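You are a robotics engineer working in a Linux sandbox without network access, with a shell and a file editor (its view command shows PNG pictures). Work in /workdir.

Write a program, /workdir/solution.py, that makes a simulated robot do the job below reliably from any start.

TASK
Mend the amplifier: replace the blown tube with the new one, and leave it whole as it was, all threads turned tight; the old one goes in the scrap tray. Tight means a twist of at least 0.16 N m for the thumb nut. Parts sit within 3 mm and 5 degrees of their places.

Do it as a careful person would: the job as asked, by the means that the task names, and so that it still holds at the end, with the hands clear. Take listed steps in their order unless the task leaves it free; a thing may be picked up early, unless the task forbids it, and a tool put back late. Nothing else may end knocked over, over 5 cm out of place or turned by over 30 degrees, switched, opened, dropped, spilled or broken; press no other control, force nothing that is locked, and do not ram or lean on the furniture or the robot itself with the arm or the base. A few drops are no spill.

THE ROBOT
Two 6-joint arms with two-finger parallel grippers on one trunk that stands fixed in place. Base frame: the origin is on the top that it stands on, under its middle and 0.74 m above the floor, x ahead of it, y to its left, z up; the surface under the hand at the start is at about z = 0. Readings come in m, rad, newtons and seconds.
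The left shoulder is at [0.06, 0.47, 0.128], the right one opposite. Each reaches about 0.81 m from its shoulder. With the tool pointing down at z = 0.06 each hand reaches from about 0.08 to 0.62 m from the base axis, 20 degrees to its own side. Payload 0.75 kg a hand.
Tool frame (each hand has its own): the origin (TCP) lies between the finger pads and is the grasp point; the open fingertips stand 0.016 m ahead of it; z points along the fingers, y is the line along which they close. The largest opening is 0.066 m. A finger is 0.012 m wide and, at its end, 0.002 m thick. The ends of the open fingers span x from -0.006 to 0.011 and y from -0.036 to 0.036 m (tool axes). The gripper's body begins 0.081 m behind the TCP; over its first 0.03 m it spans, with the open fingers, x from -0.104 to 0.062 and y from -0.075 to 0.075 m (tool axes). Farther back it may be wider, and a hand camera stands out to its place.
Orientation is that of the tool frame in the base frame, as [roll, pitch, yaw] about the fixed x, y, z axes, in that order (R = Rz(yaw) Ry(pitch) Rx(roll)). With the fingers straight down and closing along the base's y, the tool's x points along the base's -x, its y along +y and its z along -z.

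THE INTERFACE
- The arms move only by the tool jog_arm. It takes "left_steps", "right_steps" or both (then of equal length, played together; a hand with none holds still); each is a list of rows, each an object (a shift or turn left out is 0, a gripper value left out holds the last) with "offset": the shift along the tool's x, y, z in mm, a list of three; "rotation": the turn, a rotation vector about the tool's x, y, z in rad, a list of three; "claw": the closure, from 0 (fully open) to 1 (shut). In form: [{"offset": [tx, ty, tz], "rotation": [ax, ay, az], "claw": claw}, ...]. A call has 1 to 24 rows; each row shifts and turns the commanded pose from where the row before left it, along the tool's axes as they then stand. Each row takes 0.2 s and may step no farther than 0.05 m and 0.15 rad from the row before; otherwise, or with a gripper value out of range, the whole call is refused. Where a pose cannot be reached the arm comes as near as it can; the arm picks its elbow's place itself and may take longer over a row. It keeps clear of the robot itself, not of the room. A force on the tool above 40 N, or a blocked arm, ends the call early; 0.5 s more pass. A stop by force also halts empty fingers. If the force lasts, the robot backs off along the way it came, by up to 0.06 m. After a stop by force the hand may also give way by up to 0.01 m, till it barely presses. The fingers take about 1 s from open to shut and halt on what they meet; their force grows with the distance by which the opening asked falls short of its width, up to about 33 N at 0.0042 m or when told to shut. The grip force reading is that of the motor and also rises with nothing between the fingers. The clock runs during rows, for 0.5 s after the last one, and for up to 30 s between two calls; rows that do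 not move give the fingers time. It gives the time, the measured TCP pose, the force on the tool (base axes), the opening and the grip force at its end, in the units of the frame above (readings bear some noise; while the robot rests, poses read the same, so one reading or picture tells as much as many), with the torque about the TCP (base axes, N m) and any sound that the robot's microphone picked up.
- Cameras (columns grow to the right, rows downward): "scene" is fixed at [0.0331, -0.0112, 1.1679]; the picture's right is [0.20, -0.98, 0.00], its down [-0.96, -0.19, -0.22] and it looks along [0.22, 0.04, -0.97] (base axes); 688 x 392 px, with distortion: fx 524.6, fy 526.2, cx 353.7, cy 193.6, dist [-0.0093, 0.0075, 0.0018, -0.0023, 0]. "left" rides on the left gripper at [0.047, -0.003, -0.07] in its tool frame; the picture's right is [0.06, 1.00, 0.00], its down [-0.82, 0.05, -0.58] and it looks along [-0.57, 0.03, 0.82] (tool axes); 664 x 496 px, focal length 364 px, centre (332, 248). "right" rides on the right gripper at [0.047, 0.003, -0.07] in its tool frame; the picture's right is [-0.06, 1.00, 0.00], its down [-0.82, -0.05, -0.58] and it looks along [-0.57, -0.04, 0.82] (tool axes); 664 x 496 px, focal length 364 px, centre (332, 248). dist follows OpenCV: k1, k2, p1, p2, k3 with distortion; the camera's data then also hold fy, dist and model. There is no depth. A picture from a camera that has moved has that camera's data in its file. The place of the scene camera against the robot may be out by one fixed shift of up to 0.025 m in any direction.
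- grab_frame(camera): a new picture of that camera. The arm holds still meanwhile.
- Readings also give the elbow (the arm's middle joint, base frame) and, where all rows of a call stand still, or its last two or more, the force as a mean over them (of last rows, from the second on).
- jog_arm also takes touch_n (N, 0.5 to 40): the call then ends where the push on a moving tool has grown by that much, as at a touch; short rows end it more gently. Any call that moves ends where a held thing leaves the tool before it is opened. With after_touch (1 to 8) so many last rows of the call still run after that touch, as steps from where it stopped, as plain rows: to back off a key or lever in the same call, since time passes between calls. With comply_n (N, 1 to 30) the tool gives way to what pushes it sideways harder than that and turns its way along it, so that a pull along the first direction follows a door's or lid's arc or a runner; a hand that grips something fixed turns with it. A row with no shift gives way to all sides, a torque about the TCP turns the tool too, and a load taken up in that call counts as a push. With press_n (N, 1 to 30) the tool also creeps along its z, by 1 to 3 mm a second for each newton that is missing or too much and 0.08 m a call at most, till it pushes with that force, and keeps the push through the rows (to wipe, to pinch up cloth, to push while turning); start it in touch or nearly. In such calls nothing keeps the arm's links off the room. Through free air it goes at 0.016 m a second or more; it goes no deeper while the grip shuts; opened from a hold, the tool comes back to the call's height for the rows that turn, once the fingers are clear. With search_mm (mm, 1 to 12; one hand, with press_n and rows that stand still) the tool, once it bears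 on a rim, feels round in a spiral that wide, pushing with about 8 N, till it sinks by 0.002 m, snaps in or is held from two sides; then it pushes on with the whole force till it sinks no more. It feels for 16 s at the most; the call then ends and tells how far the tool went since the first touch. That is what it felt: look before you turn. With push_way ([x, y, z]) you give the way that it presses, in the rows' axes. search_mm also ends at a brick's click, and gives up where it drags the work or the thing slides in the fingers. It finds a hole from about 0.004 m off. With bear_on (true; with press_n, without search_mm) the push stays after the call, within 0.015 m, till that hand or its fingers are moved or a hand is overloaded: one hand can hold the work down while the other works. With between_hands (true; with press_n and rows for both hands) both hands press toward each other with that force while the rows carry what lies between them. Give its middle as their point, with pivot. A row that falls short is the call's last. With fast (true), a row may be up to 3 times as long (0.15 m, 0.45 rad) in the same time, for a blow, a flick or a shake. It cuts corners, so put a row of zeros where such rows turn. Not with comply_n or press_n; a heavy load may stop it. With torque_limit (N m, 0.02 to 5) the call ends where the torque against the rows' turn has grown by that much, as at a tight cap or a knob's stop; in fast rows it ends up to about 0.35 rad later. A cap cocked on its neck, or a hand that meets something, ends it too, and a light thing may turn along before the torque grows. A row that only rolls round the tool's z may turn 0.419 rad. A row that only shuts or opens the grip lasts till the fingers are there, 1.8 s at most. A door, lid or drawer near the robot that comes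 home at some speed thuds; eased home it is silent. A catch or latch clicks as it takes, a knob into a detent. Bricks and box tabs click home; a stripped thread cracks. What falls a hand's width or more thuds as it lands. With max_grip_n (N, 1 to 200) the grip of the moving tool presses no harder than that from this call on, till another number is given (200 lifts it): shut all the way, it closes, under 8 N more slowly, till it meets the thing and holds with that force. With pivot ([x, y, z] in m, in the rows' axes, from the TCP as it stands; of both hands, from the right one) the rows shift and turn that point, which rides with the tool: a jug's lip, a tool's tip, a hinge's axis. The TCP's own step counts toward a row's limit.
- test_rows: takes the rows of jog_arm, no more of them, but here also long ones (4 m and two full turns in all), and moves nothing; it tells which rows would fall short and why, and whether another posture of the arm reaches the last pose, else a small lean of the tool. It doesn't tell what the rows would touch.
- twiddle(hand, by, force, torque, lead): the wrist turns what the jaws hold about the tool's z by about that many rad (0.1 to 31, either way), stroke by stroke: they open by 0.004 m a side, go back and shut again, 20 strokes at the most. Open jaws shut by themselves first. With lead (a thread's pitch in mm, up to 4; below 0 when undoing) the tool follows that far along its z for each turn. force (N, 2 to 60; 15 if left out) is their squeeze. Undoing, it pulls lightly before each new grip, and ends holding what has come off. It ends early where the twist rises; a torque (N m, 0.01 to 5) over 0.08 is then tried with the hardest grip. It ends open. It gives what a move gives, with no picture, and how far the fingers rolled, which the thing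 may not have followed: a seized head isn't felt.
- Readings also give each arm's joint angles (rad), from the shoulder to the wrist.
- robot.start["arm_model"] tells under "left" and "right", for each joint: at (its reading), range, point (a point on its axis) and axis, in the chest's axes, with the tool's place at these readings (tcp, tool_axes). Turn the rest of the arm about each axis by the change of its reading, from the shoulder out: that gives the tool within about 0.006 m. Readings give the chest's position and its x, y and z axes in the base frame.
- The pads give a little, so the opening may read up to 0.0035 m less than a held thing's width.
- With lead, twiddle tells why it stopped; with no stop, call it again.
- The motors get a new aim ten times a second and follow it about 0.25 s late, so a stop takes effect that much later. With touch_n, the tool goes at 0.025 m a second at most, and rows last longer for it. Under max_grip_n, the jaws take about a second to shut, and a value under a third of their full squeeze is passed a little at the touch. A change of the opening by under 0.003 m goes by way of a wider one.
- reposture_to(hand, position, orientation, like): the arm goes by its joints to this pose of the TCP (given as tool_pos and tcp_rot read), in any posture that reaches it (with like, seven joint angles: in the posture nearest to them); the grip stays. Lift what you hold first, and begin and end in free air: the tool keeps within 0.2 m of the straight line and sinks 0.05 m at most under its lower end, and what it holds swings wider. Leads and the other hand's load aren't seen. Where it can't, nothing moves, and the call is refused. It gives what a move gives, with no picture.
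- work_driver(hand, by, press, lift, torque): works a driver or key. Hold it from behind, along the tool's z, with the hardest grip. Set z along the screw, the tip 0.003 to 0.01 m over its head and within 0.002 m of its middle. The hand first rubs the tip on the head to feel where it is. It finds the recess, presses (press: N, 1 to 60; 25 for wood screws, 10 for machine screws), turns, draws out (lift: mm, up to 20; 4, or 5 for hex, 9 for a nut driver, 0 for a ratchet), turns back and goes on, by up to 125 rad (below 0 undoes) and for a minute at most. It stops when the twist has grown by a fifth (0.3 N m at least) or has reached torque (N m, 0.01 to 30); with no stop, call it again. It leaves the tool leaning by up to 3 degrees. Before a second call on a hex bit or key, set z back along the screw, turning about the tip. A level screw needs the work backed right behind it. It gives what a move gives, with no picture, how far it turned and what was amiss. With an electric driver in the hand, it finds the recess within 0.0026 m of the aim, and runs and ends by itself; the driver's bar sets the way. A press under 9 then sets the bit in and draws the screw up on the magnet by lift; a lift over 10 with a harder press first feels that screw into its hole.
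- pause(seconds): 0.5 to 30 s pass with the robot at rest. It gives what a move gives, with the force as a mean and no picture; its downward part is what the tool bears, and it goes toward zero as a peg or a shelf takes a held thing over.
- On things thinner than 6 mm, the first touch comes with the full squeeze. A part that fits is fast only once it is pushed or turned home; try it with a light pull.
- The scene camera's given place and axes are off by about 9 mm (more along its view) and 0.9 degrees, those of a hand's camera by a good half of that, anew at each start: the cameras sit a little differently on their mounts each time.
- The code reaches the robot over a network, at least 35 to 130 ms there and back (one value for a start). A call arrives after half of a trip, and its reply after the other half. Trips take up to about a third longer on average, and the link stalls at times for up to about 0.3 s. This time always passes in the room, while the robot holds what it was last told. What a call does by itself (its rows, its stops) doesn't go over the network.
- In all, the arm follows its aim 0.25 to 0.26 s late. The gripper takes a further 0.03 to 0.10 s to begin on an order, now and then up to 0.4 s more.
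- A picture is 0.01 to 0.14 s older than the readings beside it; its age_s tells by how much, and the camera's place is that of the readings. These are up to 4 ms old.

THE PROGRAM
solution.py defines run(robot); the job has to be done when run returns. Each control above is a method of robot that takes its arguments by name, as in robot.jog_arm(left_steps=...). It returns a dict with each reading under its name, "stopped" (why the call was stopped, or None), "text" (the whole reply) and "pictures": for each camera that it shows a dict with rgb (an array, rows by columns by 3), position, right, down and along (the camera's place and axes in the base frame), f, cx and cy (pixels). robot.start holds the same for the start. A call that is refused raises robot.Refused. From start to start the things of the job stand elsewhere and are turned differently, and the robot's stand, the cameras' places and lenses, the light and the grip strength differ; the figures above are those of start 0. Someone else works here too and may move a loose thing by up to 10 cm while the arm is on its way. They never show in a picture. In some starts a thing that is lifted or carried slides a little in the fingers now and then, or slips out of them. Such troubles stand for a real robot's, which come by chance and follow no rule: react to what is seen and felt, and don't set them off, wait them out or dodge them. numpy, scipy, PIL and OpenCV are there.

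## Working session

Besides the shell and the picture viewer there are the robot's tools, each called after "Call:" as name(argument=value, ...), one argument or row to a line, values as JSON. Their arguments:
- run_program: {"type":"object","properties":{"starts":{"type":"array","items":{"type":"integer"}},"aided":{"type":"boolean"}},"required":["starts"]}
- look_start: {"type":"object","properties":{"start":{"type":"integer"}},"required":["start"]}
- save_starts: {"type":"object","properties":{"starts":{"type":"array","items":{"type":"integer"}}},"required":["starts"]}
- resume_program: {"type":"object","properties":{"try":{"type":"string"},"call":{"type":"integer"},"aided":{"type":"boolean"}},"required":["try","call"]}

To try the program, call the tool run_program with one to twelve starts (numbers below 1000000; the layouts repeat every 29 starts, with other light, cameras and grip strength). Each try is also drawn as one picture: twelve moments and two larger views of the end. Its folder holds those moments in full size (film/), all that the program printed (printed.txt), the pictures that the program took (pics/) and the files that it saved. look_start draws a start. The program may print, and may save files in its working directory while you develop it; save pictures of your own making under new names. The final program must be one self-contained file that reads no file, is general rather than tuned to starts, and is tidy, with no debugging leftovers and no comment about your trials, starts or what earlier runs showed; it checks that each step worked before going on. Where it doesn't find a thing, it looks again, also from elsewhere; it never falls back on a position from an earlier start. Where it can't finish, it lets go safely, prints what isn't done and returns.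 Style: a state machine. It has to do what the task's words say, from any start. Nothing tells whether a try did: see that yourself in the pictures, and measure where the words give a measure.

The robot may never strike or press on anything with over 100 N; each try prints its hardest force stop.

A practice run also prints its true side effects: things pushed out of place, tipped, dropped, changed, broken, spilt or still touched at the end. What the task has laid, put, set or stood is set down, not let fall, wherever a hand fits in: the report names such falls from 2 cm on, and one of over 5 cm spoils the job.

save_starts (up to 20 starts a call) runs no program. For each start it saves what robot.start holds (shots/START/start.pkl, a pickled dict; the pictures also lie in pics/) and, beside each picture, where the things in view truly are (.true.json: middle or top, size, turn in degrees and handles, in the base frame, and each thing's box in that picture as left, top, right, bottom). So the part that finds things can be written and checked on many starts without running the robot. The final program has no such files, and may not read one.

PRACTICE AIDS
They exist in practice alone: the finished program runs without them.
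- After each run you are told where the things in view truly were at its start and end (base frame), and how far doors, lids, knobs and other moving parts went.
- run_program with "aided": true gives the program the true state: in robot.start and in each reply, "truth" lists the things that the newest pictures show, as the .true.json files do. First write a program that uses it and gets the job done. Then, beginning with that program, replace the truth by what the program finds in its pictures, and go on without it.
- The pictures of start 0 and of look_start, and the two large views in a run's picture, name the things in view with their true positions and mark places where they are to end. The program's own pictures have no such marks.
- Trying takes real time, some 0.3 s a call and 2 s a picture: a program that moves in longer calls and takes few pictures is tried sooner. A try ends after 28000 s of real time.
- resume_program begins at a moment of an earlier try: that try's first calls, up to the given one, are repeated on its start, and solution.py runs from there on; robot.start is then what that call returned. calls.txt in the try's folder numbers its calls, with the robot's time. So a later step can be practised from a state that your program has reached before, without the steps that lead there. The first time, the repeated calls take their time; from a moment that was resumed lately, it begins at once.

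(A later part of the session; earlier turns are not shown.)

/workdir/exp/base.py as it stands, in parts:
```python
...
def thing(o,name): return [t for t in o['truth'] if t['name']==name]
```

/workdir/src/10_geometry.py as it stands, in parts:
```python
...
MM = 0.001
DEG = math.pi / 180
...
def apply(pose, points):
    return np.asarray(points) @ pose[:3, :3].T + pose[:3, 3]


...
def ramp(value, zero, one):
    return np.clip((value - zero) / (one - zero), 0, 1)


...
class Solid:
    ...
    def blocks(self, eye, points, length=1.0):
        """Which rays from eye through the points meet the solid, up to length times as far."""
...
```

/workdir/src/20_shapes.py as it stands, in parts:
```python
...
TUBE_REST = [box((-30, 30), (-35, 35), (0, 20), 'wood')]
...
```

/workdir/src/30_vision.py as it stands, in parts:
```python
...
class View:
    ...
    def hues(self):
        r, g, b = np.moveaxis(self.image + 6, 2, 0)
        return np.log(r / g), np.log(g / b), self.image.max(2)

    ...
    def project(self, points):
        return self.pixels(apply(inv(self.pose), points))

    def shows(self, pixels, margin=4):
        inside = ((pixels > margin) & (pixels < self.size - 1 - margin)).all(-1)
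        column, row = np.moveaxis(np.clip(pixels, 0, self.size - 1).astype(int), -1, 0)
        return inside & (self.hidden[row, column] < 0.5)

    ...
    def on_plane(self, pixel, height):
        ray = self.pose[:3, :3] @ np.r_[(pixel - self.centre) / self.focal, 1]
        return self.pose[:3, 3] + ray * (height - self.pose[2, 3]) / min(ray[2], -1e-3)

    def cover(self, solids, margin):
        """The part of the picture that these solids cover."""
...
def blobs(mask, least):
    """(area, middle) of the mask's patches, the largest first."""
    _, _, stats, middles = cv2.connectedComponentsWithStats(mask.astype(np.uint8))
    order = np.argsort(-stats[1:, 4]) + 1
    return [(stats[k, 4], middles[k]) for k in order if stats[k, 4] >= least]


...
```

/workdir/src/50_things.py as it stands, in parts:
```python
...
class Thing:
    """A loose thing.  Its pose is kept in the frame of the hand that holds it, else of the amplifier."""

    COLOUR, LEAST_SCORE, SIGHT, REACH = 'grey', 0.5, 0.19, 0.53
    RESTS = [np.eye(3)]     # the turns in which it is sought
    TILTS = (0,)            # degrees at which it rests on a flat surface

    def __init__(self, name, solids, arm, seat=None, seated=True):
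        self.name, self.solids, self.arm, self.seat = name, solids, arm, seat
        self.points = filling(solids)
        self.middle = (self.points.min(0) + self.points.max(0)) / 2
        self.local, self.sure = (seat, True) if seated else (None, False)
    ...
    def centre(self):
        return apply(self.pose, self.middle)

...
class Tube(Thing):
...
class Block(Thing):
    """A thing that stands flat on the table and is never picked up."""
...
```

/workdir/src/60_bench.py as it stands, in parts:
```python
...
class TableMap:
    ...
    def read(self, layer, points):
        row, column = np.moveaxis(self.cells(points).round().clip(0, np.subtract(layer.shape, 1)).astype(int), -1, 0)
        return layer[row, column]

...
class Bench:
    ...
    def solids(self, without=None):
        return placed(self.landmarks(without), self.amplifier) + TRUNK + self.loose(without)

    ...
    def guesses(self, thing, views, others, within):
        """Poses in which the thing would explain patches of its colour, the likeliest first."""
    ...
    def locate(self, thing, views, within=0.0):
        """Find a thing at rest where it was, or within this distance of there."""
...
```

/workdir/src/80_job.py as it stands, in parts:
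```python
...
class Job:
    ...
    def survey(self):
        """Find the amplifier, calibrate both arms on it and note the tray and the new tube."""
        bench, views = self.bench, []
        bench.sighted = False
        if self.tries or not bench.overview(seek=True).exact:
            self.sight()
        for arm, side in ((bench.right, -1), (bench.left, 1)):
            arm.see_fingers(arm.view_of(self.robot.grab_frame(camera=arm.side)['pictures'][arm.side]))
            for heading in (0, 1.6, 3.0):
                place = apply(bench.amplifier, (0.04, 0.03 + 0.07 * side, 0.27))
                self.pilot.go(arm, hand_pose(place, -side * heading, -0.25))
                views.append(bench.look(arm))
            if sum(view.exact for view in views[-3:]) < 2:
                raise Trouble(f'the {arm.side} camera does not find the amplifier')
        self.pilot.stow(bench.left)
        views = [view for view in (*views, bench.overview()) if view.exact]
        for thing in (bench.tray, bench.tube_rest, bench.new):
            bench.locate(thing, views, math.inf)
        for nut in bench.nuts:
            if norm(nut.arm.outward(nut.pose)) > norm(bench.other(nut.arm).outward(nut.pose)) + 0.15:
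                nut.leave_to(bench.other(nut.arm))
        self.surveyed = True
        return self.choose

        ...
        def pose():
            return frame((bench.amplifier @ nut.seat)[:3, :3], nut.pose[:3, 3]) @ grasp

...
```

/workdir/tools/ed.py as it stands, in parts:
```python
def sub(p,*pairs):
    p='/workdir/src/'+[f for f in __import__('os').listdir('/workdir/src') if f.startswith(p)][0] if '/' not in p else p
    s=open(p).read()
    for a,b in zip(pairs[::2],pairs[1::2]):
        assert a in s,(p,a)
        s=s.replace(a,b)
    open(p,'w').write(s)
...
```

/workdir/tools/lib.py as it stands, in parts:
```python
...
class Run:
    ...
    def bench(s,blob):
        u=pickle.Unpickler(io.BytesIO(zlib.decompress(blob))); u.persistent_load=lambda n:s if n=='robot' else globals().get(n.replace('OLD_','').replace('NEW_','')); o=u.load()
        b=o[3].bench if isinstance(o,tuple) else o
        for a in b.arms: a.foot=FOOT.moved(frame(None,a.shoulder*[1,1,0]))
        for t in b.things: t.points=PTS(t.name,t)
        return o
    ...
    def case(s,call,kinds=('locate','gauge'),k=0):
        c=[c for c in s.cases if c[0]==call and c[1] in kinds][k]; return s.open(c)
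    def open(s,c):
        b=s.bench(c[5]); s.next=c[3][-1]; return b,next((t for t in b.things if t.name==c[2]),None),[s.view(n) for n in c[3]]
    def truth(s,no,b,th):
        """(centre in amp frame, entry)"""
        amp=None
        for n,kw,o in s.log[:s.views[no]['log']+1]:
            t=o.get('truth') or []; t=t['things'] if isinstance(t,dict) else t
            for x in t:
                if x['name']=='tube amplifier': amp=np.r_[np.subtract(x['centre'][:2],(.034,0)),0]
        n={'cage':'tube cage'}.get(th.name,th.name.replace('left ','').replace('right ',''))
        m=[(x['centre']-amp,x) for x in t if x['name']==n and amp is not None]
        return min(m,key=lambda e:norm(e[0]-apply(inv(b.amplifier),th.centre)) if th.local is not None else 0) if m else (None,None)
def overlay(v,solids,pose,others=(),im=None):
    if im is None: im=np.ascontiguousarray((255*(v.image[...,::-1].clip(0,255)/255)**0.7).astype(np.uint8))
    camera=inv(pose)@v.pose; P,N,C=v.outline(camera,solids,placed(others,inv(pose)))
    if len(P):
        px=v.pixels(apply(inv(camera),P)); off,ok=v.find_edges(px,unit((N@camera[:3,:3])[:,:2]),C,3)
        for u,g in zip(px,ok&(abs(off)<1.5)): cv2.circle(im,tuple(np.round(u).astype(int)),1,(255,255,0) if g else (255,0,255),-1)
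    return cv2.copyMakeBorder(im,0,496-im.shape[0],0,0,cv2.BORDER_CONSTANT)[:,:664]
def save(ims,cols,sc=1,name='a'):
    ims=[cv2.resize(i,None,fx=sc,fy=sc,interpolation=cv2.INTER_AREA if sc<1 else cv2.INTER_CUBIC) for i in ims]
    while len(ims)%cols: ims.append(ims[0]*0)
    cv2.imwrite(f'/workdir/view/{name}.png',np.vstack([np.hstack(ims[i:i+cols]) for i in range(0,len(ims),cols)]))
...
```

```bash
cd /workdir; cp old/final_v12.py solution.py; grep -E 'new tube|tube rest|===' runs/041_start2043/dev.txt | cut -c1-220 | grep -v -E 'nut|cage' | head -60
```

```text
=== #0 survey None
#21   locate tube rest: ok f24 0.71/0.66 n36 of7 [-53.3 223.0 0.0][0.0 0.0] yaw 1.2 d0.0mm 0.0deg  (1.9s)
#21   locate new tube: ok f31 0.68/0.41 n66 of7 [6.7 421.4 15.8][80.9 -44.8] yaw 1.0 d0.0mm 0.0deg unmarked TRUE-est[133.4 -196.3 29.1] yaw 65 tilt 0 (19.5s)
=== #148 pick blown tube
=== #162 scrap blown tube
#163   locate new tube: ok f88 0.77/0.46 n48 of2 [6.7 421.4 17.2][79.9 -45.7] yaw 0.2 d1.4mm 0.9deg unmarked TRUE-est[-13.0 -16.6 27.4] yaw 65 tilt 0 (0.2s)
=== #181 find new tube
#183   locate new tube: FAIL f114 0.38/0.19 n9 of3  (0.3s)
#185   locate new tube: FAIL f119 0.50/0.24 n13 of4  (0.5s)
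#188   locate new tube: ok f121 0.73/0.46 n45 of9 [6.8 421.5 17.2][79.8 -45.9] yaw 0.1 d0.2mm 0.1deg unmarked TRUE-est[-13.1 -16.7 27.4] yaw 65 tilt 0 (1.3s)
#190   locate new tube: FAIL f134 0.53/0.27 n27 of5  (0.8s)
#192   locate new tube: FAIL f139 0.39/0.26 n7 of3  (0.4s)
#194   locate new tube: FAIL f143 0.50/0.25 n24 of8  (0.8s)
#196   locate new tube: FAIL f153 0.68/0.39 n21 of8  (1.1s)
#198   locate new tube: FAIL f159 0.00/0.00 n0 of2  (0.1s)
#200   locate new tube: ok f170 0.60/0.37 n18 of9 [2.0 134.5 2.6][-29.8 -15.0] yaw -4.5 d287.4mm 112.2deg unmarked TRUE-est[-19.2 211.0 4.0] yaw 65 tilt 0 (0.9s)
#202   locate new tube: FAIL f173 0.48/0.25 n20 of2  (0.6s)
#204   locate new tube: FAIL f177 0.62/0.26 n26 of3  (0.6s)
#206   locate new tube: FAIL f183 0.49/0.26 n27 of7  (0.6s)
#208   locate new tube: FAIL f187 0.00/0.00 n0 of1  (0.0s)
#210   locate new tube: FAIL f190 0.68/0.41 n19 of7  (0.9s)
#213   locate new tube: FAIL f203 0.52/0.23 n11 of7  (0.5s)
#216   locate new tube: FAIL f211 0.50/0.29 n5 of7  (0.4s)
#220   locate new tube: FAIL f214 0.74/0.35 n42 of7  (1.1s)
#222   locate new tube: FAIL f222 0.45/0.34 n32 of7  (0.8s)
#224   locate new tube: FAIL f234 0.58/0.28 n14 of7  (0.8s)
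#227   locate new tube: FAIL f237 0.00/0.00 n0 of1  (0.0s)
#231   locate new tube: FAIL f239 0.00/0.00 n0 of1  (0.0s)
#235   locate new tube: FAIL f241 0.00/0.00 n0 of1  (0.0s)
#238   locate new tube: ok f243 0.53/0.25 n19 of8 [-0.8 137.4 3.8][-28.7 -18.8] yaw -3.4 d4.2mm 3.8deg unmarked TRUE-est[-13.7 209.1 3.1] yaw 65 tilt 0 (1.2s)
#240   locate new tube: FAIL f254 0.45/0.21 n10 of5  (0.7s)
#242   locate new tube: FAIL f259 0.48/0.10 n28 of5  (0.8s)
#244   locate new tube: FAIL f266 0.61/0.41 n17 of7  (0.7s)
#246   locate new tube: FAIL f272 0.00/0.00 n0 of1  (0.0s)
#248   locate new tube: FAIL f275 0.62/0.36 n25 of7  (0.8s)
#250   locate new tube: FAIL f284 0.60/0.48 n9 of7  (0.7s)
#252   locate new tube: FAIL f292 0.46/0.24 n6 of7  (0.3s)
#255   locate new tube: FAIL f298 0.00/0.00 n0 of1  (0.0s)
#258   locate new tube: FAIL f302 0.50/0.29 n20 of7  (0.5s)
#260   locate new tube: FAIL f312 0.47/0.33 n29 of7  (1.0s)
!!! TROUBLE the new tube is nowhere to be seen
=== #260 recover new tube
```

```bash
cd /workdir; cat src/30_vision.py; cat > tools/t60.py <<'E'
exec(open('/workdir/tools/lib.py').read())
R=Run(sys.argv[1]); ims=[]
for call in map(int,sys.argv[2:]):
    b,th,vs=R.case(call); v=vs[-1]; others=b.solids(th)
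    warm = ('brass', 'yellow', 'wood')
    alike = [s for s in others if s.colour not in ('red', 'wood') and (s.colour in warm) == (th.COLOUR in warm)]
    mask = (v.maps[th.COLOUR] > 0.5) & (v.hidden + v.cover(alike, 2) == 0)
    mask = cv2.morphologyEx(mask.astype(np.uint8), cv2.MORPH_OPEN, np.ones((3, 3)))
    size = norm(th.points - th.middle, axis=1).max()
    im=overlay(v,th.solids,th.pose,others)
    for area,px in blobs(mask,12)[:6]:
        at=v.on_plane(px,th.middle[2]); print(call,area,px,'share %.2f'%(area*(norm(at-v.pose[:3,3])/size/v.focal)**2),(at-th.centre)/MM)
    G=b.guesses(th,vs,others,0.12); print([ (g[:3,3]/MM,g[2,2]) for g in G])
    for g in G: im=overlay(v,th.solids,g,others,im)
    m=np.dstack([mask*255,(v.maps['grey']>.5)*np.uint8(120),v.hidden.clip(0,1)*np.uint8(120)]).astype(np.uint8)
    ims+=[im,cv2.copyMakeBorder(m,0,496-m.shape[0],0,0,cv2.BORDER_CONSTANT)[:,:664]]
save(ims,2,0.7)
E
python3 tools/t60.py 041_start2043 183 185 190 2>&1 | tail -30
```

```text
# ---------------------------------------------------------------- vision

SHINY = ('glass', 'mirror')


def sample(image, pixels):
    pixels = pixels.astype(np.float32)
    return cv2.remap(image, pixels[..., 0], pixels[..., 1], cv2.INTER_LINEAR, borderMode=cv2.BORDER_REPLICATE)


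def paint_hull(mask, pixels, margin):
    hull = cv2.convexHull(pixels.clip(-9000, 9000).round().astype(np.int32))
    cv2.fillConvexPoly(mask, hull, 1)
    cv2.polylines(mask, [hull], True, 1, max(1, 2 * margin))


class View:
    """A picture, its colour classes (0 to 1 a pixel) and its camera."""

    def __init__(self, picture):
        rgb, self.focal = np.ascontiguousarray(picture['rgb']), picture['f']
        self.centre = np.array([picture['cx'], picture['cy']]) - 0.5
        self.size = np.array(rgb.shape[1::-1])
        if 'dist' in picture:
            lens = np.array([[self.focal, 0, self.centre[0]], [0, picture['fy'], self.centre[1]], [0, 0, 1]])
            plain = lens.copy()
            plain[1, 1] = self.focal
            rgb = cv2.undistort(rgb, lens, np.array(picture['dist'], float), None, plain)
        axes = np.c_[picture['right'], picture['down'], picture['along']]
        self.pose = frame(Rotation.from_matrix(axes).as_matrix(), picture['position'])
        self.image = cv2.GaussianBlur(rgb.astype(np.float32), (0, 0), 0.8)
        self.hidden, self.exact = np.zeros(rgb.shape[:2], np.uint8), False
        self.maps = self.classify()
        self.grain = self.edge_ways()

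    def edge_ways(self):
        """For each pixel, the cosine and sine of twice its edge's angle; zeros where there is no edge."""
        shade = np.log(self.image + 12)
        gx, gy = (cv2.Sobel(shade, -1, *order, scale=1 / 8) for order in ((1, 0), (0, 1)))
        strength = (gx * gx + gy * gy).sum(2, keepdims=True) + 0.04 ** 2
        return cv2.GaussianBlur(np.dstack([(gx * gx - gy * gy).sum(2), (2 * gx * gy).sum(2)]) / strength, (0, 0), 1)

    def hues(self):
        r, g, b = np.moveaxis(self.image + 6, 2, 0)
        return np.log(r / g), np.log(g / b), self.image.max(2)

    def balance(self):
        """Even out colour cast and brightness by the green table."""
        warm, gold, value = self.hues()
        table = self.image[(warm < 0) & (gold - warm > 0.3) & (value > 60)]
        if len(table) > 0.01 * value.size:
            self.image *= (TABLE_RGB / np.percentile(table, 70, axis=0)).clip(0.7, 1.4).astype(np.float32)

    def classify(self):
        glare = ramp(self.image[..., 0], 215, 240)
        self.balance()
        warm, gold, value = self.hues()
        green = ramp(gold - warm, 0.17, 0.33) * ramp(warm, -0.02, -0.1) * ramp(value, 22, 40)
        red = ramp(warm - gold, 0.1, 0.32) * ramp(gold, 0.4, 0.22)
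        yellow = ramp(gold, 0.4, 0.7) * ramp(warm, -0.1, 0) * ramp(warm, 0.65, 0.5)
        grey = np.clip(1 - green - red - yellow, 0, 1)
        return dict(green=green, red=red, yellow=yellow, black=ramp(value, 70, 45),
                    dark=grey * ramp(value, 125, 95), light=grey * ramp(value, 95, 125), grey=grey,
                    brass=np.maximum(ramp(gold, 0.4, 0.7) * ramp(warm, -0.15, -0.05), glare),
                    crimson=ramp(warm - 1.5 * gold, 0.3, 0.6),
                    wood=ramp(abs(gold - 0.47), 0.25, 0.15) * ramp(abs(warm - 0.2), 0.22, 0.13) * ramp(value, 60, 90),
                    mirror=0.3 * grey, glass=0.4 * ramp(abs(warm) + abs(gold), 0.6, 0.2),
                    white=grey * ramp(value, 110, 140) * ramp(warm + gold, 0.35, 0.25))

    def pixels(self, points):
        """Pixels of points that are given in the camera's frame."""
        return points[..., :2] / np.maximum(points[..., 2:], 1e-3) * self.focal + self.centre

    def project(self, points):
        return self.pixels(apply(inv(self.pose), points))

    def shows(self, pixels, margin=4):
        inside = ((pixels > margin) & (pixels < self.size - 1 - margin)).all(-1)
        column, row = np.moveaxis(np.clip(pixels, 0, self.size - 1).astype(int), -1, 0)
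        return inside & (self.hidden[row, column] < 0.5)

    def share(self, points):
        return self.shows(self.project(points)).mean()

    def on_plane(self, pixel, height):
        ray = self.pose[:3, :3] @ np.r_[(pixel - self.centre) / self.focal, 1]
        return self.pose[:3, 3] + ray * (height - self.pose[2, 3]) / min(ray[2], -1e-3)

    def cover(self, solids, margin):
        """The part of the picture that these solids cover."""
        mask, back = np.zeros_like(self.hidden), inv(self.pose)
        for solid in solids:
            seen = apply(back, solid.points)
            if seen[:, 2].min() > 0:
                paint_hull(mask, self.pixels(seen), margin)
        return mask

    def outline(self, camera, solids, others=(), keep=None):
        """Visible outline points, normals and colours; camera is the pose in the solids' frame."""
        eye = camera[:3, 3]
        gaps = [np.clip(0.25 * s.size / norm(s.middle - eye), 2 / self.focal, 6 / self.focal) for s in solids]
        parts = [(*s.outline(eye, gaps[k]), k) for k, s in enumerate(solids) if s.colour]
        points, normals = (np.vstack([part[i] for part in parts]) for i in (0, 1))
        owner = np.concatenate([np.full(len(part[0]), part[2]) for part in parts])
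        colours = np.array([s.colour or '' for s in solids])[owner]
        seen = apply(inv(camera), points)
        good = (seen[:, 2] > 0.01) & self.shows(self.pixels(seen))
        if keep:
            good &= keep(points)
        aside = normals * seen[:, 2:] * 3 / self.focal
        near, rays = eye + (points - eye) * 0.985, unit(points - eye)
        for k, solid in enumerate([*solids, *others]):
            way = solid.middle - eye
            i = np.flatnonzero(good & (owner != k) & (way @ way - (rays @ way) ** 2 < (solid.size + 0.008) ** 2))
            if len(i):
                alike = (colours[i] == solid.colour) | (solid.colour is None)
                good[i] = ~(solid.blocks(eye, near[i] - aside[i]) | solid.blocks(eye, near[i] + aside[i])
                            | alike & solid.blocks(eye, points[i] + aside[i], 9))
        return points[good], normals[good], colours[good]

    def merits(self, solids, pose, shifts, others=()):
        """How well the colours end at the solids' outline for each shift, summed; and its length."""
        camera = inv(pose) @ self.pose
        points, normals, colours = self.outline(camera, solids, placed(others, inv(pose)))
        if not len(points):
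            return np.zeros(len(shifts)), 0
        moved = self.project(apply(pose, points)[:, None] + shifts)
        return self.drops(moved, unit((normals @ camera[:3, :3])[:, :2]), colours, 2.5).sum(0), len(points)

    def drops(self, pixels, ways, colours, band):
        """By how much each row's colour falls off across its pixels."""
        inner, outer = (self.classes_at(pixels + ways[:, None] * side, colours) for side in (-band, band))
        return inner - outer + self.glints(pixels, ways, colours)

    def glints(self, pixels, ways, colours):
        """Glass has no colour of its own: for its rows, any edge that runs the right way counts."""
        found, glass = np.zeros(pixels.shape[:2], np.float32), np.isin(colours, SHINY)
        if glass.any():
            x, y = ways[glass].T
            found[glass] = 0.7 * (sample(self.grain, pixels[glass]) * np.c_[x * x - y * y, 2 * x * y][:, None]).sum(2)
        return found

    def classes_at(self, pixels, colours):
        """Each row of pixels looked up in the map of that row's colour."""
        found = np.zeros(pixels.shape[:2], np.float32)
        for colour in set(colours):
            found[colours == colour] = sample(self.maps[colour], pixels[colours == colour])
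        return found

    def find_edges(self, pixels, ways, colours, reach):
        """How far along ways each colour ends, in pixels, and whether it does so within reach."""
        across = ways[:, None, ::-1] * [1, -1]

        def shades_along(line):
            return sum(sample(self.image, line + across * a) for a in (-1.5, 0, 1.5)) / 3

        def fall(values, half):
            kernel = np.r_[np.ones(half), 0, -np.ones(half)].astype(np.float32) / half
            return cv2.filter2D(values, -1, kernel[None])[:, 4:-4]

        steps = np.arange(-reach - 4, reach + 5.0)
        line, steps = pixels[:, None] + ways[:, None] * steps[:, None], steps[4:-4]
        sharpness = norm(fall(np.log(shades_along(line) + 12), 2), axis=2)
        drop = fall(self.classes_at(line, colours), 4) + 0.8 * sharpness / (sharpness + 0.25)
        drop += self.glints(line[:, 4:-4], ways, colours) - 0.2 * np.isin(colours, SHINY)[:, None]
        best = (drop - 0.25 * abs(steps) / reach).argmax(1)
        offset = steps[best]
        for _ in range(2):
            window = offset[:, None] + np.arange(-3, 3.1, 0.5)
            shades = shades_along(pixels[:, None] + ways[:, None] * window[..., None])
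            outer = shades[:, -2:].mean(1, keepdims=True)
            change = shades[:, :2].mean(1, keepdims=True) - outer
            contrast = (change ** 2).sum(2) + 1e-6
            offset = offset + 6.5 * ((((shades - outer) * change).sum(2) / contrast).clip(0, 1).mean(1) - 0.5)
        plain = contrast[:, 0] > np.clip(0.25 * shades.mean((1, 2)), 5, 10) ** 2
        return offset, plain & (drop[np.arange(len(best)), best] > 0.5)


class Fit:
    """Fits unknowns x (prior: zero mean, covariance cov) so that outlines meet the pictures' edges.

    camera(view, x) is the camera's pose in the frame of the solids.  The results are x, cov,
    count (outline points that lie on an edge) and score (their share).
    """

    def __init__(self, views, solids, camera, cov, others=(), keep=None, tries=3):
        self.views, self.solids, self.camera, self.others, self.keep = views, solids, camera, others, keep
        values, vectors = np.linalg.eigh(cov)
        self.root = vectors * np.sqrt(values.clip(0))
        results = [self.refine(start) for start in self.starts(tries)]
        self.score, self.count, white, information = max(results, key=lambda r: r[0] - 0.002 * r[2] @ r[2])
        self.x, self.cov = self.root @ white, self.root @ inv(information) @ self.root.T

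    def linearise(self, view, white):
        """Outline pixels, their normals and colours, and how they move with the whitened unknowns."""
        x = self.root @ white
        camera = self.camera(view, x)
        back = inv(camera)
        moves = np.array([back @ self.camera(view, x + 1e-5 * e) for e in np.eye(len(x))])
        moves = np.c_[moves[:, 2, 1], moves[:, 0, 2], moves[:, 1, 0], moves[:, :3, 3]].T / 1e-5 @ self.root
        points, normals, colours = view.outline(camera, self.solids, self.others, self.keep)
        seen = apply(back, points)
        flow = -np.cross(moves[:3].T, seen[:, None]) - moves[3:].T
        depth = seen[:, None, 2:]
        flow = (flow[..., :2] - flow[..., 2:] * seen[:, None, :2] / depth) * view.focal / depth
        return view.pixels(seen), unit((normals @ camera[:3, :3])[:, :2]), colours, flow

    def starts(self, tries):
        """The most promising of many draws from the prior."""
        draws = np.random.default_rng(0).normal(0, 1.2, (2500, self.root.shape[1]))
        draws[0] = 0
        merit, widest = -0.002 * (draws ** 2).sum(1) * 6 / draws.shape[1], 0.0
        for view in self.views:
            pixels, ways, colours, flow = self.linearise(view, draws[0])
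            if len(pixels):
                spread = math.sqrt((flow ** 2).sum((1, 2)).mean() / 2)
                widest = max(widest, spread)
                moved = pixels[:, None] + np.einsum('kn,pnc->pkc', draws, flow, optimize=True)
                for band in (2, np.clip(spread / 3, 3, 9)):
                    merit += view.drops(moved, ways, colours, band).mean(0) / len(self.views)
        return draws[:1] if widest < 2 else draws[np.argsort(-merit)[:tries]]

    def refine(self, white):
        for reach in (10, 7, 4, 3, 3):
            offsets, slopes, total = [np.zeros(0)], [np.zeros((0, len(white)))], 0
            for view in self.views:
                pixels, ways, colours, flow = self.linearise(view, white)
                total += len(pixels)
                if len(pixels):
                    offset, found = view.find_edges(pixels, ways, colours, reach)
                    offsets.append(offset[found])
                    slopes.append((flow * ways[:, None]).sum(2)[found])
            misses, slopes = np.concatenate(offsets), np.vstack(slopes)
            scale = max(1.0, reach / 2.5)
            for _ in range(4):
                weight = 0.5 / (1 + (misses / scale) ** 2) ** 2 / scale ** 2
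                information = slopes.T @ (slopes * weight[:, None]) + np.eye(len(white))
                change = np.linalg.solve(information, slopes.T @ (weight * misses) - white)
                white, misses = white + change, misses - slopes @ change
        count = int((abs(misses) < 1.5).sum())
        return count / max(total, 10), count, white, information


def fit_thing(views, solids, guess, turns, shifts, others=(), axes=None, tries=3):
    """Fit a pose.  turns (degrees) and shifts (mm) are the guess's spreads, upright or in these axes.

    The last view's camera is taken as it is; the others may be a little off.
    """
    axes = frame(None, guess[:3, 3]) if axes is None else axes
    rest = inv(axes) @ guess
    spread = np.r_[np.multiply(turns, DEG), np.multiply(shifts, MM), np.full(3 * len(views) - 3, 1.2 * MM)]

    def camera(view, x):
        slips = np.r_[x[6:], 0, 0, 0].reshape(-1, 3)
        return inv(axes @ step_pose(x[:6]) @ rest) @ shifted(view.pose, slips[views.index(view)])

    fit = Fit(views, solids, camera, np.diag(spread ** 2), placed(others, inv(guess)), tries=tries)
    fit.pose = axes @ step_pose(fit.x[:6]) @ rest
    fit.merit = merits(views, solids, fit.pose, np.zeros((1, 3)), others)[0]
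    return fit


def merits(views, solids, pose, shifts, others=()):
    sums, lengths = zip(*(view.merits(solids, pose, shifts, others) for view in views))
    return sum(sums) / (sum(lengths) + 8)


def blobs(mask, least):
    """(area, middle) of the mask's patches, the largest first."""
    _, _, stats, middles = cv2.connectedComponentsWithStats(mask.astype(np.uint8))
    order = np.argsort(-stats[1:, 4]) + 1
    return [(stats[k, 4], middles[k]) for k in order if stats[k, 4] >= least]


def table_grid(xs, ys, pitch, height=0.0):
    x, y = np.meshgrid(np.arange(*xs, pitch), np.arange(*ys, pitch), indexing='ij')
    return np.stack([x, y, np.full_like(x, height)], -1)


def amplifier_guesses(view, solids):
    """Poses in which the amplifier fits a picture, the best first."""
    spots = table_grid((0, 0.65), (-0.6, 0.6), 0.008, DECK).reshape(-1, 3)
    spots = spots[view.shows(view.project(spots))]
    if len(spots) < 10:
        return []
    spread = 0.06 * view.focal / np.median(norm(spots - view.pose[:3, 3], axis=1))
    redness = sample(cv2.GaussianBlur(view.maps['crimson'], (0, 0), spread), view.project(spots)[None])[0]
    spots = spots[np.argsort(-redness)[:1500]]
    guesses = []
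    for yaw in circle(48):
        pose = flat_pose(*(spots[0] - 0.04 * level(yaw))[:2], yaw)
        merit = merits([view], solids, pose, spots - spots[0])
        guesses.append((merit.max(), shifted(pose, spots[merit.argmax()] - spots[0])))
    guesses.sort(key=lambda guess: -guess[0])
    fits = [fit_thing([view], solids, pose, (2, 2, 4), (8, 8, 6), tries=1) for _, pose in guesses[:5]]
    return [fit.pose for fit in sorted(fits, key=lambda fit: -fit.count) if fit.score > 0.45 and fit.count > 45]


183 44267 [264.5 113.3] share 4.22 [-17.3  37.7  28. ]
183 3386 [645.3  61.7] share 0.44 [121.   41.8  28. ]
183 2253 [248.  476.5] share 7.78 [-265.4 -774.3   28. ]
183 1157 [499.  480.5] share 4.58 [ 270.7 -853.7   28. ]
183 905 [405.5 476.3] share 2.95 [  68.3 -790.5   28. ]
183 72 [396.  292.5] share 0.02 [ 36.5 -95.7  28. ]
[(array([290.5, 182.8,  17.2]), np.float64(-0.034899496702500955)), (array([277.2, 235.8,   2.1]), np.float64(0.8660254037844387))]
185 76545 [305.9 345.5] share 31.35 [-132.9  123.9   28. ]
185 5458 [637.8  51.5] share 0.68 [ -16.2 -121.    28. ]
185 1747 [ 21.2 211. ] share 0.44 [ 78.  144.9  28. ]
185 75 [607.6  92.2] share 0.01 [ -26.8 -110.8   28. ]
185 51 [ 32.7 190. ] share 0.01 [ 80.7 123.6  28. ]
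185 47 [ 58.2 204.3] share 0.01 [ 68.7 123.5  28. ]
[(array([60.2, 69. , 37.2]), np.float64(-0.034899496702500955)), (array([153.5,  65.2,   2.1]), np.float64(0.8660254037844387))]
190 39069 [260.8  92.4] share 3.62 [-17.5  43.6  28. ]
190 3781 [315.6 313.2] share 1.07 [ -21.6 -120.9   28. ]
190 3280 [645.4  54.9] share 0.42 [120.2  41.3  28. ]
190 2506 [250.3 475.5] share 8.63 [-264.4 -775.3   28. ]
190 1125 [499.6 480.3] share 4.48 [ 268.8 -859.6   28. ]
190 965 [407.5 475.2] share 3.11 [  68.6 -786.8   28. ]
[(array([276.5, 235.4,   2.1]), np.float64(0.8660254037844387)), (array([124.4, 246.2,   2.1]), np.float64(0.8660254037844387)), (array([49.2, 58.4, 37.2]), np.float64(-0.03489949670250118))]
```

View /workdir/view/a.png

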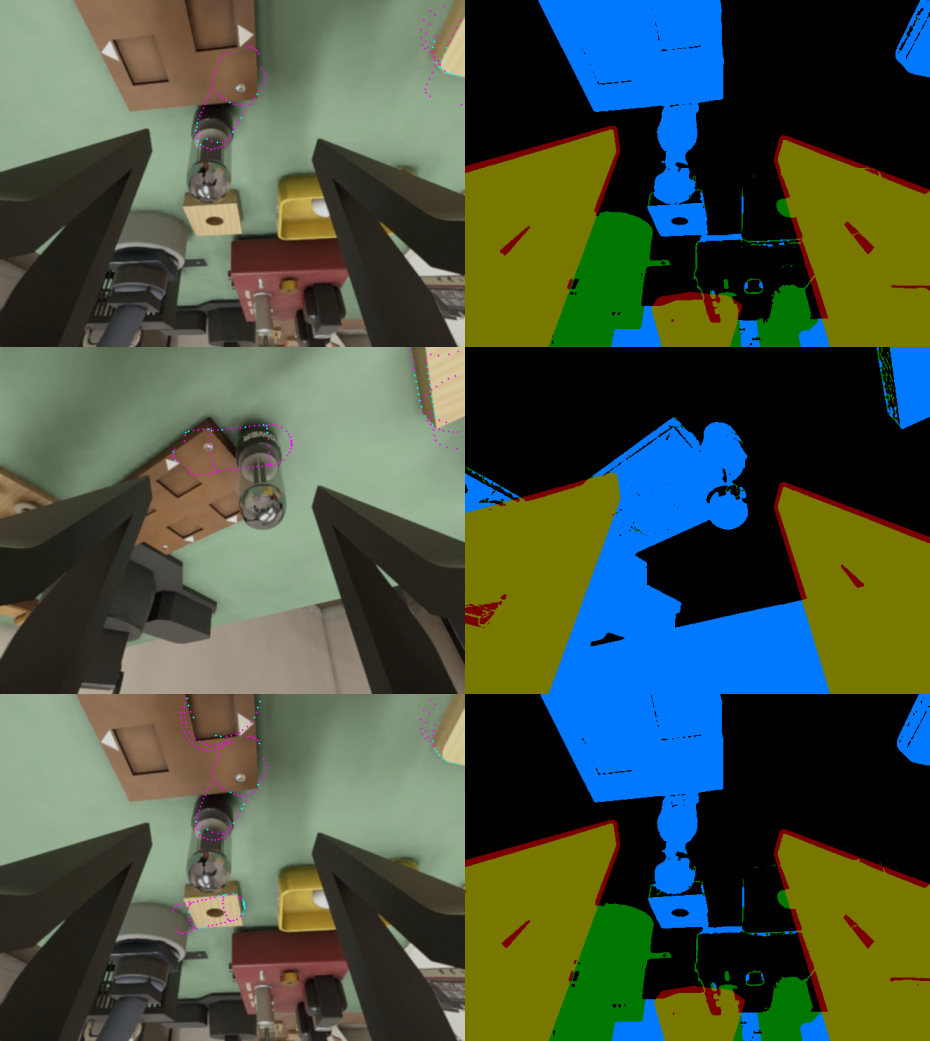

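```bash
cd /workdir; nproc; free -g | head -2; ls -d runs/*/dev.pkl | wc -l; ls -d runs/*/dev.pkl | sed 's/runs.//;s/.dev.pkl//' | tr '\n' ' '; grep -n "TUBE = " -A6 src/20_shapes.py; cat tools/ed.py
```

```text
2
               total        used        free      shared  buff/cache   available
Mem:               3           0           3           0           0           3
103
020_start0 020_start1 020_start2 021_start10 021_start13 021_start18 021_start27 021_start3 021_start4 021_start5 021_start7 021_start8 021_start9 023_start1000 023_start120 023_start121 023_start124 023_start126 023_start134 023_start143 023_start54321 024_start149 024_start150 024_start153 024_start155 024_start156 024_start157 024_start163 024_start164 024_start166 024_start171 024_start172 024_start173 025_start143 025_start150 025_start209 025_start214 025_start218 025_start219 025_start220 025_start223 025_start225 025_start226 025_start227 025_start228 029_start209 029_start301 029_start303 029_start304 029_start306 029_start311 029_start316 029_start334 029_start340 029_start357 030_start150 030_start209 030_start214 030_start301 030_start324 030_start330 031_start209 031_start304 031_start306 031_start308 031_start311 031_start313 031_start316 031_start334 033_start400 033_start401 033_start402 033_start403 033_start404 033_start405 033_start406 033_start407 033_start408 033_start409 033_start410 033_start411 034_start400 034_start401 034_start402 034_start405 034_start409 034_start412 034_start413 034_start414 034_start415 034_start416 035_start400 036_start420 036_start424 036_start433 036_start439 036_start443 036_start445 039_start2001 039_start2026 039_start2030 039_start2033 041_start2043 23:TUBE = [
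24-    lathe([(4, 0), (4, 12)], 'dark', sides=8),
25-    lathe([(9, 4), (9, 12)], sides=8),
26-    lathe([(15.95, 12), (15.95, 30)], 'dark'),
27-    lathe([(14.35, 30), (14.35, 70)], 'glass'),
28-    lathe([(14, 70), (14, 73.5), (13, 78.7), (10.4, 82.9), (6.6, 85.9), (2.4, 87.3)], 'mirror'),
29-]
def sub(p,*pairs):
    p='/workdir/src/'+[f for f in __import__('os').listdir('/workdir/src') if f.startswith(p)][0] if '/' not in p else p
    s=open(p).read()
    for a,b in zip(pairs[::2],pairs[1::2]):
        assert a in s,(p,a)
        s=s.replace(a,b)
    open(p,'w').write(s)
def cut(p,a,b,new):
    p='/workdir/src/'+[f for f in __import__('os').listdir('/workdir/src') if f.startswith(p)][0] if '/' not in p else p
    s=open(p).read(); i=s.index(a); j=s.index(b,i) if b else len(s); open(p,'w').write(s[:i]+new+s[j:])
```

```bash
cd /workdir; cat > tools/t61.py <<'E'
# single-picture search for the new tube, old patches against new ones
import os; os.environ['OMP_NUM_THREADS']=os.environ['OPENBLAS_NUM_THREADS']='1'
exec(open('/workdir/tools/lib.py').read()); cv2.setNumThreads(1)
part=int(sys.argv[1]); runs=sorted(d for p in sys.argv[2:] for d in glob.glob(f'/workdir/runs/{p}/dev.pkl'))[part::2]
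for d in runs:
    try: R=Run(os.path.dirname(d))
    except Exception as e: print(d,e); continue
    end=next((s[0] for s in R.snaps if s[1]=='pick' and R.bench(s[2])[3].thing.name=='new tube'),10**6)
    T=A=None
    for n,kw,o in R.log[:end]:
        t=o.get('truth') or []; t=t['things'] if isinstance(t,dict) else t
        for x in t:
            if x['name']=='tube amplifier' and A is None: A=np.r_[np.subtract(x['centre'][:2],(.034,0)),0]
            if x['name']=='new tube' and T is None: T=x
    if T is None: continue
    first=next((s[0] for s in R.snaps if s[1]!='survey'),10**6); out=[]; seen=[]
    for c in R.cases:
        if c[1] not in ('look','overview') or not first<=c[0]<=end or c[3][0]>=len(R.views): continue
        m=R.views[c[3][0]]; centre=apply(m['amp'],T['centre']-A); s=apply(inv(m['pose']),centre)
        if s[2]<.05 or abs(s[0]/s[2])>.8 or abs(s[1]/s[2])>.55 or (m['side']!='scene' and s[2]>.45): continue
        if any(norm(m['pose']-p)<.03 for p in seen): continue
        seen.append(m['pose'])
        try: b,_,(v,)=R.open(c)
        except Exception as e: print(R.name,repr(e)); break
        if not hasattr(b,'tube_rest'): b.tube_rest=Block('tube rest',TUBE_REST,b.left,seated=False); b.things.append(b.tube_rest)
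        th=b.new
        if not v.shows(v.project(centre)) or any(o.blocks(v.pose[:3,3],centre[None],.95)[0] for o in b.solids(th)): continue
        warm,gold,value=v.hues(); res=''
        v.maps['neutral']=v.maps['grey']*ramp(warm+gold,.5,.3)
        for col in ('grey','neutral'):
            Tube.COLOUR=col; th.local=None
            ok=b.locate(th,[v],math.inf)
            e=norm(th.centre-centre) if ok else 0; tilt=math.acos(np.clip(th.pose[2,2],-1,1))/DEG if ok else 0
            res+='-' if not ok else 'Y' if e<.015 and abs(tilt-T['tilt'])<20 else 'n' if e<.06 else 'X'
        out.append(f"{c[0]}{m['side'][0]}:{res}")
    print(R.name,*out,flush=True)
E
for p in 0 1; do timeout 570 python3 tools/t61.py $p '041*' '039*' '033*' '036*' '034_start41*' > /tmp/t61_$p.txt 2>&1 & done; wait; cat /tmp/t61_?.txt | cut -c1-250; cat /tmp/t61_?.txt | grep -oE '[slr]:[-YnX]{2}' | sed 's/^[lr]/h/' | sort | uniq -c
```

```text
033_start400 21s:YY 73r:YY
033_start402 21s:YY 75l:--
033_start404 170l:nn
033_start406 21s:YY 75l:-- 173l:-- 178r:YY 190r:YY 194r:YY 203l:YY 223l:-- 238l:YY 253l:YY 324l:YY
033_start408 21s:YY 116l:YY 153l:-- 161l:--
033_start410 21s:YY 67l:-- 71l:YY 176r:YY 196r:nn 200r:YY 207r:YY 224r:nn 260l:-- 288l:X- 291l:-Y
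034_start412 21s:YY
034_start414 21s:-Y 24l:-- 66l:-Y 72l:-Y 74l:nn 81l:-- 92l:-- 103l:-Y 107r:-- 150r:nn
034_start416 21s:YY 69l:YY 76l:-- 78l:-- 120l:YY 166l:-- 175l:--
036_start424 21s:nY 186l:-Y 188l:-Y 190l:YY 192l:-Y 194l:-- 197l:-Y
Traceback (most recent call last):
  File "/workdir/tools/t61.py", line 32, in <module>
    ok=b.locate(th,[v],math.inf)
  File "<string>", line 1421, in locate
  File "<string>", line 1315, in solids
  File "<string>", line 1310, in loose
  File "<string>", line 1113, in seated
  File "<string>", line 988, in near_seat
  File "<string>", line 961, in upright
  File "<string>", line 949, in pose
ValueError: matmul: Input operand 1 does not have enough dimensions (has 0, gufunc core with signature (n?,k),(k,m?)->(n?,m?) requires 1)
033_start401 21s:YY 70l:YY 242r:nn
033_start403 21s:-n 77l:YY 129l:-- 166l:-- 176l:--
033_start405 23s:YY 76l:-- 208r:-- 236l:-- 353l:-- 356l:--
033_start407 21s:YY 70l:YY
033_start409 21s:-- 67l:YY 143r:nn 153r:-- 190r:YY 323l:YY 396l:YY
033_start411 21s:YY 90r:--
034_start413 21s:-Y 236l:-- 248l:-- 286l:-- 288l:-- 297l:-- 314l:-- 358l:--
034_start415 21s:YY 69l:YY 199l:YY 227l:YY 235l:YY 237l:-Y
036_start420 21s:YY 138r:YY 184r:YY 186r:YY 189r:YY
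036_start433 21s:nn 143r:YY 177l:YY 179l:YY 182l:YY 187l:YY
036_start443 21s:-n 24l:-- 29l:-- 61l:YY 75r:-- 186l:-Y 189l:YY
039_start2001 21s:YY 130r:YY 177l:YY 179l:YY 182l:YY
039_start2030 21s:YY 136r:Yn 188l:YY 190l:YY 193l:YY
041_start2043 21s:Xn 127r:-- 183l:-Y 185l:-Y 194l:-Y 196l:-Y 206l:-Y
     38 h:--
     15 h:-Y
      1 h:X-
     45 h:YY
      1 h:Yn
      7 h:nn
      1 s:--
      2 s:-Y
      2 s:-n
      1 s:Xn
     15 s:YY
      1 s:nY
      1 s:nn
```

```bash
cd /workdir; cat > tools/t62.py <<'E'
# logged searches for tubes replayed, old patches against new ones
import os; os.environ['OMP_NUM_THREADS']=os.environ['OPENBLAS_NUM_THREADS']='1'
exec(open('/workdir/tools/lib.py').read()); cv2.setNumThreads(1)
part=int(sys.argv[1]); runs=sorted(d for p in sys.argv[2:] for d in glob.glob(f'/workdir/runs/{p}/dev.pkl'))[part::2]
for d in runs:
    R=Run(os.path.dirname(d)); out=[]; seen=[]
    for c in R.cases:
        if c[1]!='locate' or c[2] not in('new tube','blown tube'): continue
        m=R.views[c[3][-1]]
        if any(n==c[2] and norm(m['pose']-p)<.01 for n,p in seen) and m['side']!='scene': continue
        seen.append((c[2],m['pose']))
        b=R.bench(c[5]); th=next(t for t in b.things if t.name==c[2]); tc,T=R.truth(c[3][-1],b,th)
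        if T is None: continue
        centre=apply(b.amplifier,tc); s=apply(inv(m['pose']),centre)
        if s[2]<.05 or abs(s[0]/s[2])>.8 or abs(s[1]/s[2])>.55: continue
        b,th,vs=R.open(c)
        if not hasattr(b,'tube_rest'): b.tube_rest=Block('tube rest',TUBE_REST,b.left,seated=False); b.things.append(b.tube_rest)
        if th.local is not None and th.seated: continue
        for v in vs: warm,gold,value=v.hues(); v.maps['neutral']=v.maps['grey']*ramp(warm+gold,.5,.3)
        res=''; before=th.local
        far=before is None or norm(th.centre-centre)>.12
        for col in ('grey','neutral'):
            Tube.COLOUR=col; th.local=before
            ok=b.locate(th,vs,math.inf if far else .02 if len(vs)==2 else .12)
            e=norm(th.centre-centre) if ok else 0; tilt=math.acos(np.clip(th.pose[2,2],-1,1))/DEG if ok else 0
            res+='-' if not ok else 'Y' if e<.015 and abs(tilt-T['tilt'])<20 else 'n' if e<.06 else 'X'
        out.append(f"{c[0]}{c[2][0].upper()}{'v' if len(vs)>2 else m['side'][0]}:{res}")
        if len(out)>14: break
    print(R.name,*out,flush=True)
E
for p in 0 1; do timeout 1500 python3 tools/t62.py $p '041*' '024*' '025*' '029*' '031*' '036*' '034_start41*' > /tmp/t62_$p.txt 2>&1 & done; wait; cat /tmp/t62_?.txt | sed -E 's/ [0-9]+[NB][vslr]:YY//g' | cut -c1-250; cat /tmp/t62_?.txt | grep -oE '[NB][vslr]:[-YnX]{2}' | sed -E 's/^(.)[lr]/\1h/' | sort | uniq -c
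```

```text
Still running in the background as job /tmp/bash_jobs.1000/fee39f7555e0 (pid 16114).
```

```bash
cat /tmp/bash_jobs.1000/fee39f7555e0/stdout | grep -E ':' | cut -c1-200
```

```text
024_start153 147Ns:Yn 164Bs:--
025_start143 21Nv:Y- 148Ns:X- 169Nl:-- 171Nl:-- 174Ns:XX 176Nl:X- 178Nl:--
025_start218 167Bs:--
025_start225 149Ns:nn
029_start209 23Nv:-Y 24Ns:-- 26Nr:-- 28Nr:nn 185Bs:--
029_start303 21Nv:nY 156Ns:Yn
029_start340 245Nl:--
031_start209 23Nv:-- 24Ns:-- 26Nr:-- 28Nr:nn 255Bs:--
031_start311 216Bs:-n 280Nl:-Y
036_start424 182Bs:-Y 200Nl:-Y
036_start439 21Nv:-- 22Ns:XY
024_start155 149Ns:--
024_start157 21Nv:nn 144Ns:nn
024_start171 163Bs:--
025_start223 164Bs:-- 175Br:-- 177Bs:-- 179Br:-- 183Br:--
029_start311 234Bs:nn
029_start334 23Nv:nn 151Ns:nn 175Ns:nn
029_start357 21Nv:YX
031_start304 160Ns:nn
031_start308 231Nl:XY 233Nl:-- 236Nl:--
031_start334 23Nv:nY 160Ns:nn 203Ns:nn
036_start433 153Ns:nn 217Nl:--
036_start443 157Ns:Yn 180Bs:--
041_start2043 21Nv:nn 163Ns:nn 183Nl:-Y 185Nl:-Y 188Ns:nn 194Nl:-Y 196Nl:-Y 206Nl:-Y 220Nr:-- 222Nr:-- 238Nr:XX 240Nr:X-
      3 Bh:--
     66 Bh:YY
      8 Bs:--
      1 Bs:-Y
      1 Bs:-n
     36 Bs:YY
      1 Bs:nn
     11 Nh:--
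      7 Nh:-Y
      2 Nh:X-
      1 Nh:XX
      1 Nh:XY
    267 Nh:YY
      2 Nh:nn
      3 Ns:--
      1 Ns:X-
      1 Ns:XX
      1 Ns:XY
     46 Ns:YY
      3 Ns:Yn
     10 Ns:nn
      2 Nv:--
      1 Nv:-Y
      1 Nv:Y-
      1 Nv:YX
     43 Nv:YY
      2 Nv:nY
      3 Nv:nn
```

```bash
cd /workdir; grep -n "'grey'" src/*.py; python3 - <<'E'
exec(open('/workdir/tools/ed.py').read())
sub('50',"COLOUR, LEAST_SCORE, SIGHT, REACH = 'grey', 0.5","COLOUR, LEAST_SCORE, SIGHT, REACH = 'neutral', 0.5")
sub('30',"""                    white=grey * ramp(value""","""                    neutral=grey * ramp(warm + gold, 0.5, 0.3),
                    white=grey * ramp(value""")
E
grep -n "'grey'\|neutral" src/*.py
```

```text
src/20_shapes.py:62:    lathe([(50, 0), (50, 35)], 'grey'),
src/50_things.py:26:    COLOUR, LEAST_SCORE, SIGHT, REACH = 'grey', 0.5, 0.19, 0.53
src/20_shapes.py:62:    lathe([(50, 0), (50, 35)], 'grey'),
src/30_vision.py:68:                    neutral=grey * ramp(warm + gold, 0.5, 0.3),
src/50_things.py:26:    COLOUR, LEAST_SCORE, SIGHT, REACH = 'neutral', 0.5, 0.19, 0.53
```

```bash
cd /workdir; tools/build final; cp solution.py old/final_v13.py; cp -r src old/src_v13; diff old/final_v12.py solution.py
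```

```text
366a367
>                     neutral=grey * ramp(warm + gold, 0.5, 0.3),
931c932
<     COLOUR, LEAST_SCORE, SIGHT, REACH = 'grey', 0.5, 0.19, 0.53
---
>     COLOUR, LEAST_SCORE, SIGHT, REACH = 'neutral', 0.5, 0.19, 0.53
```

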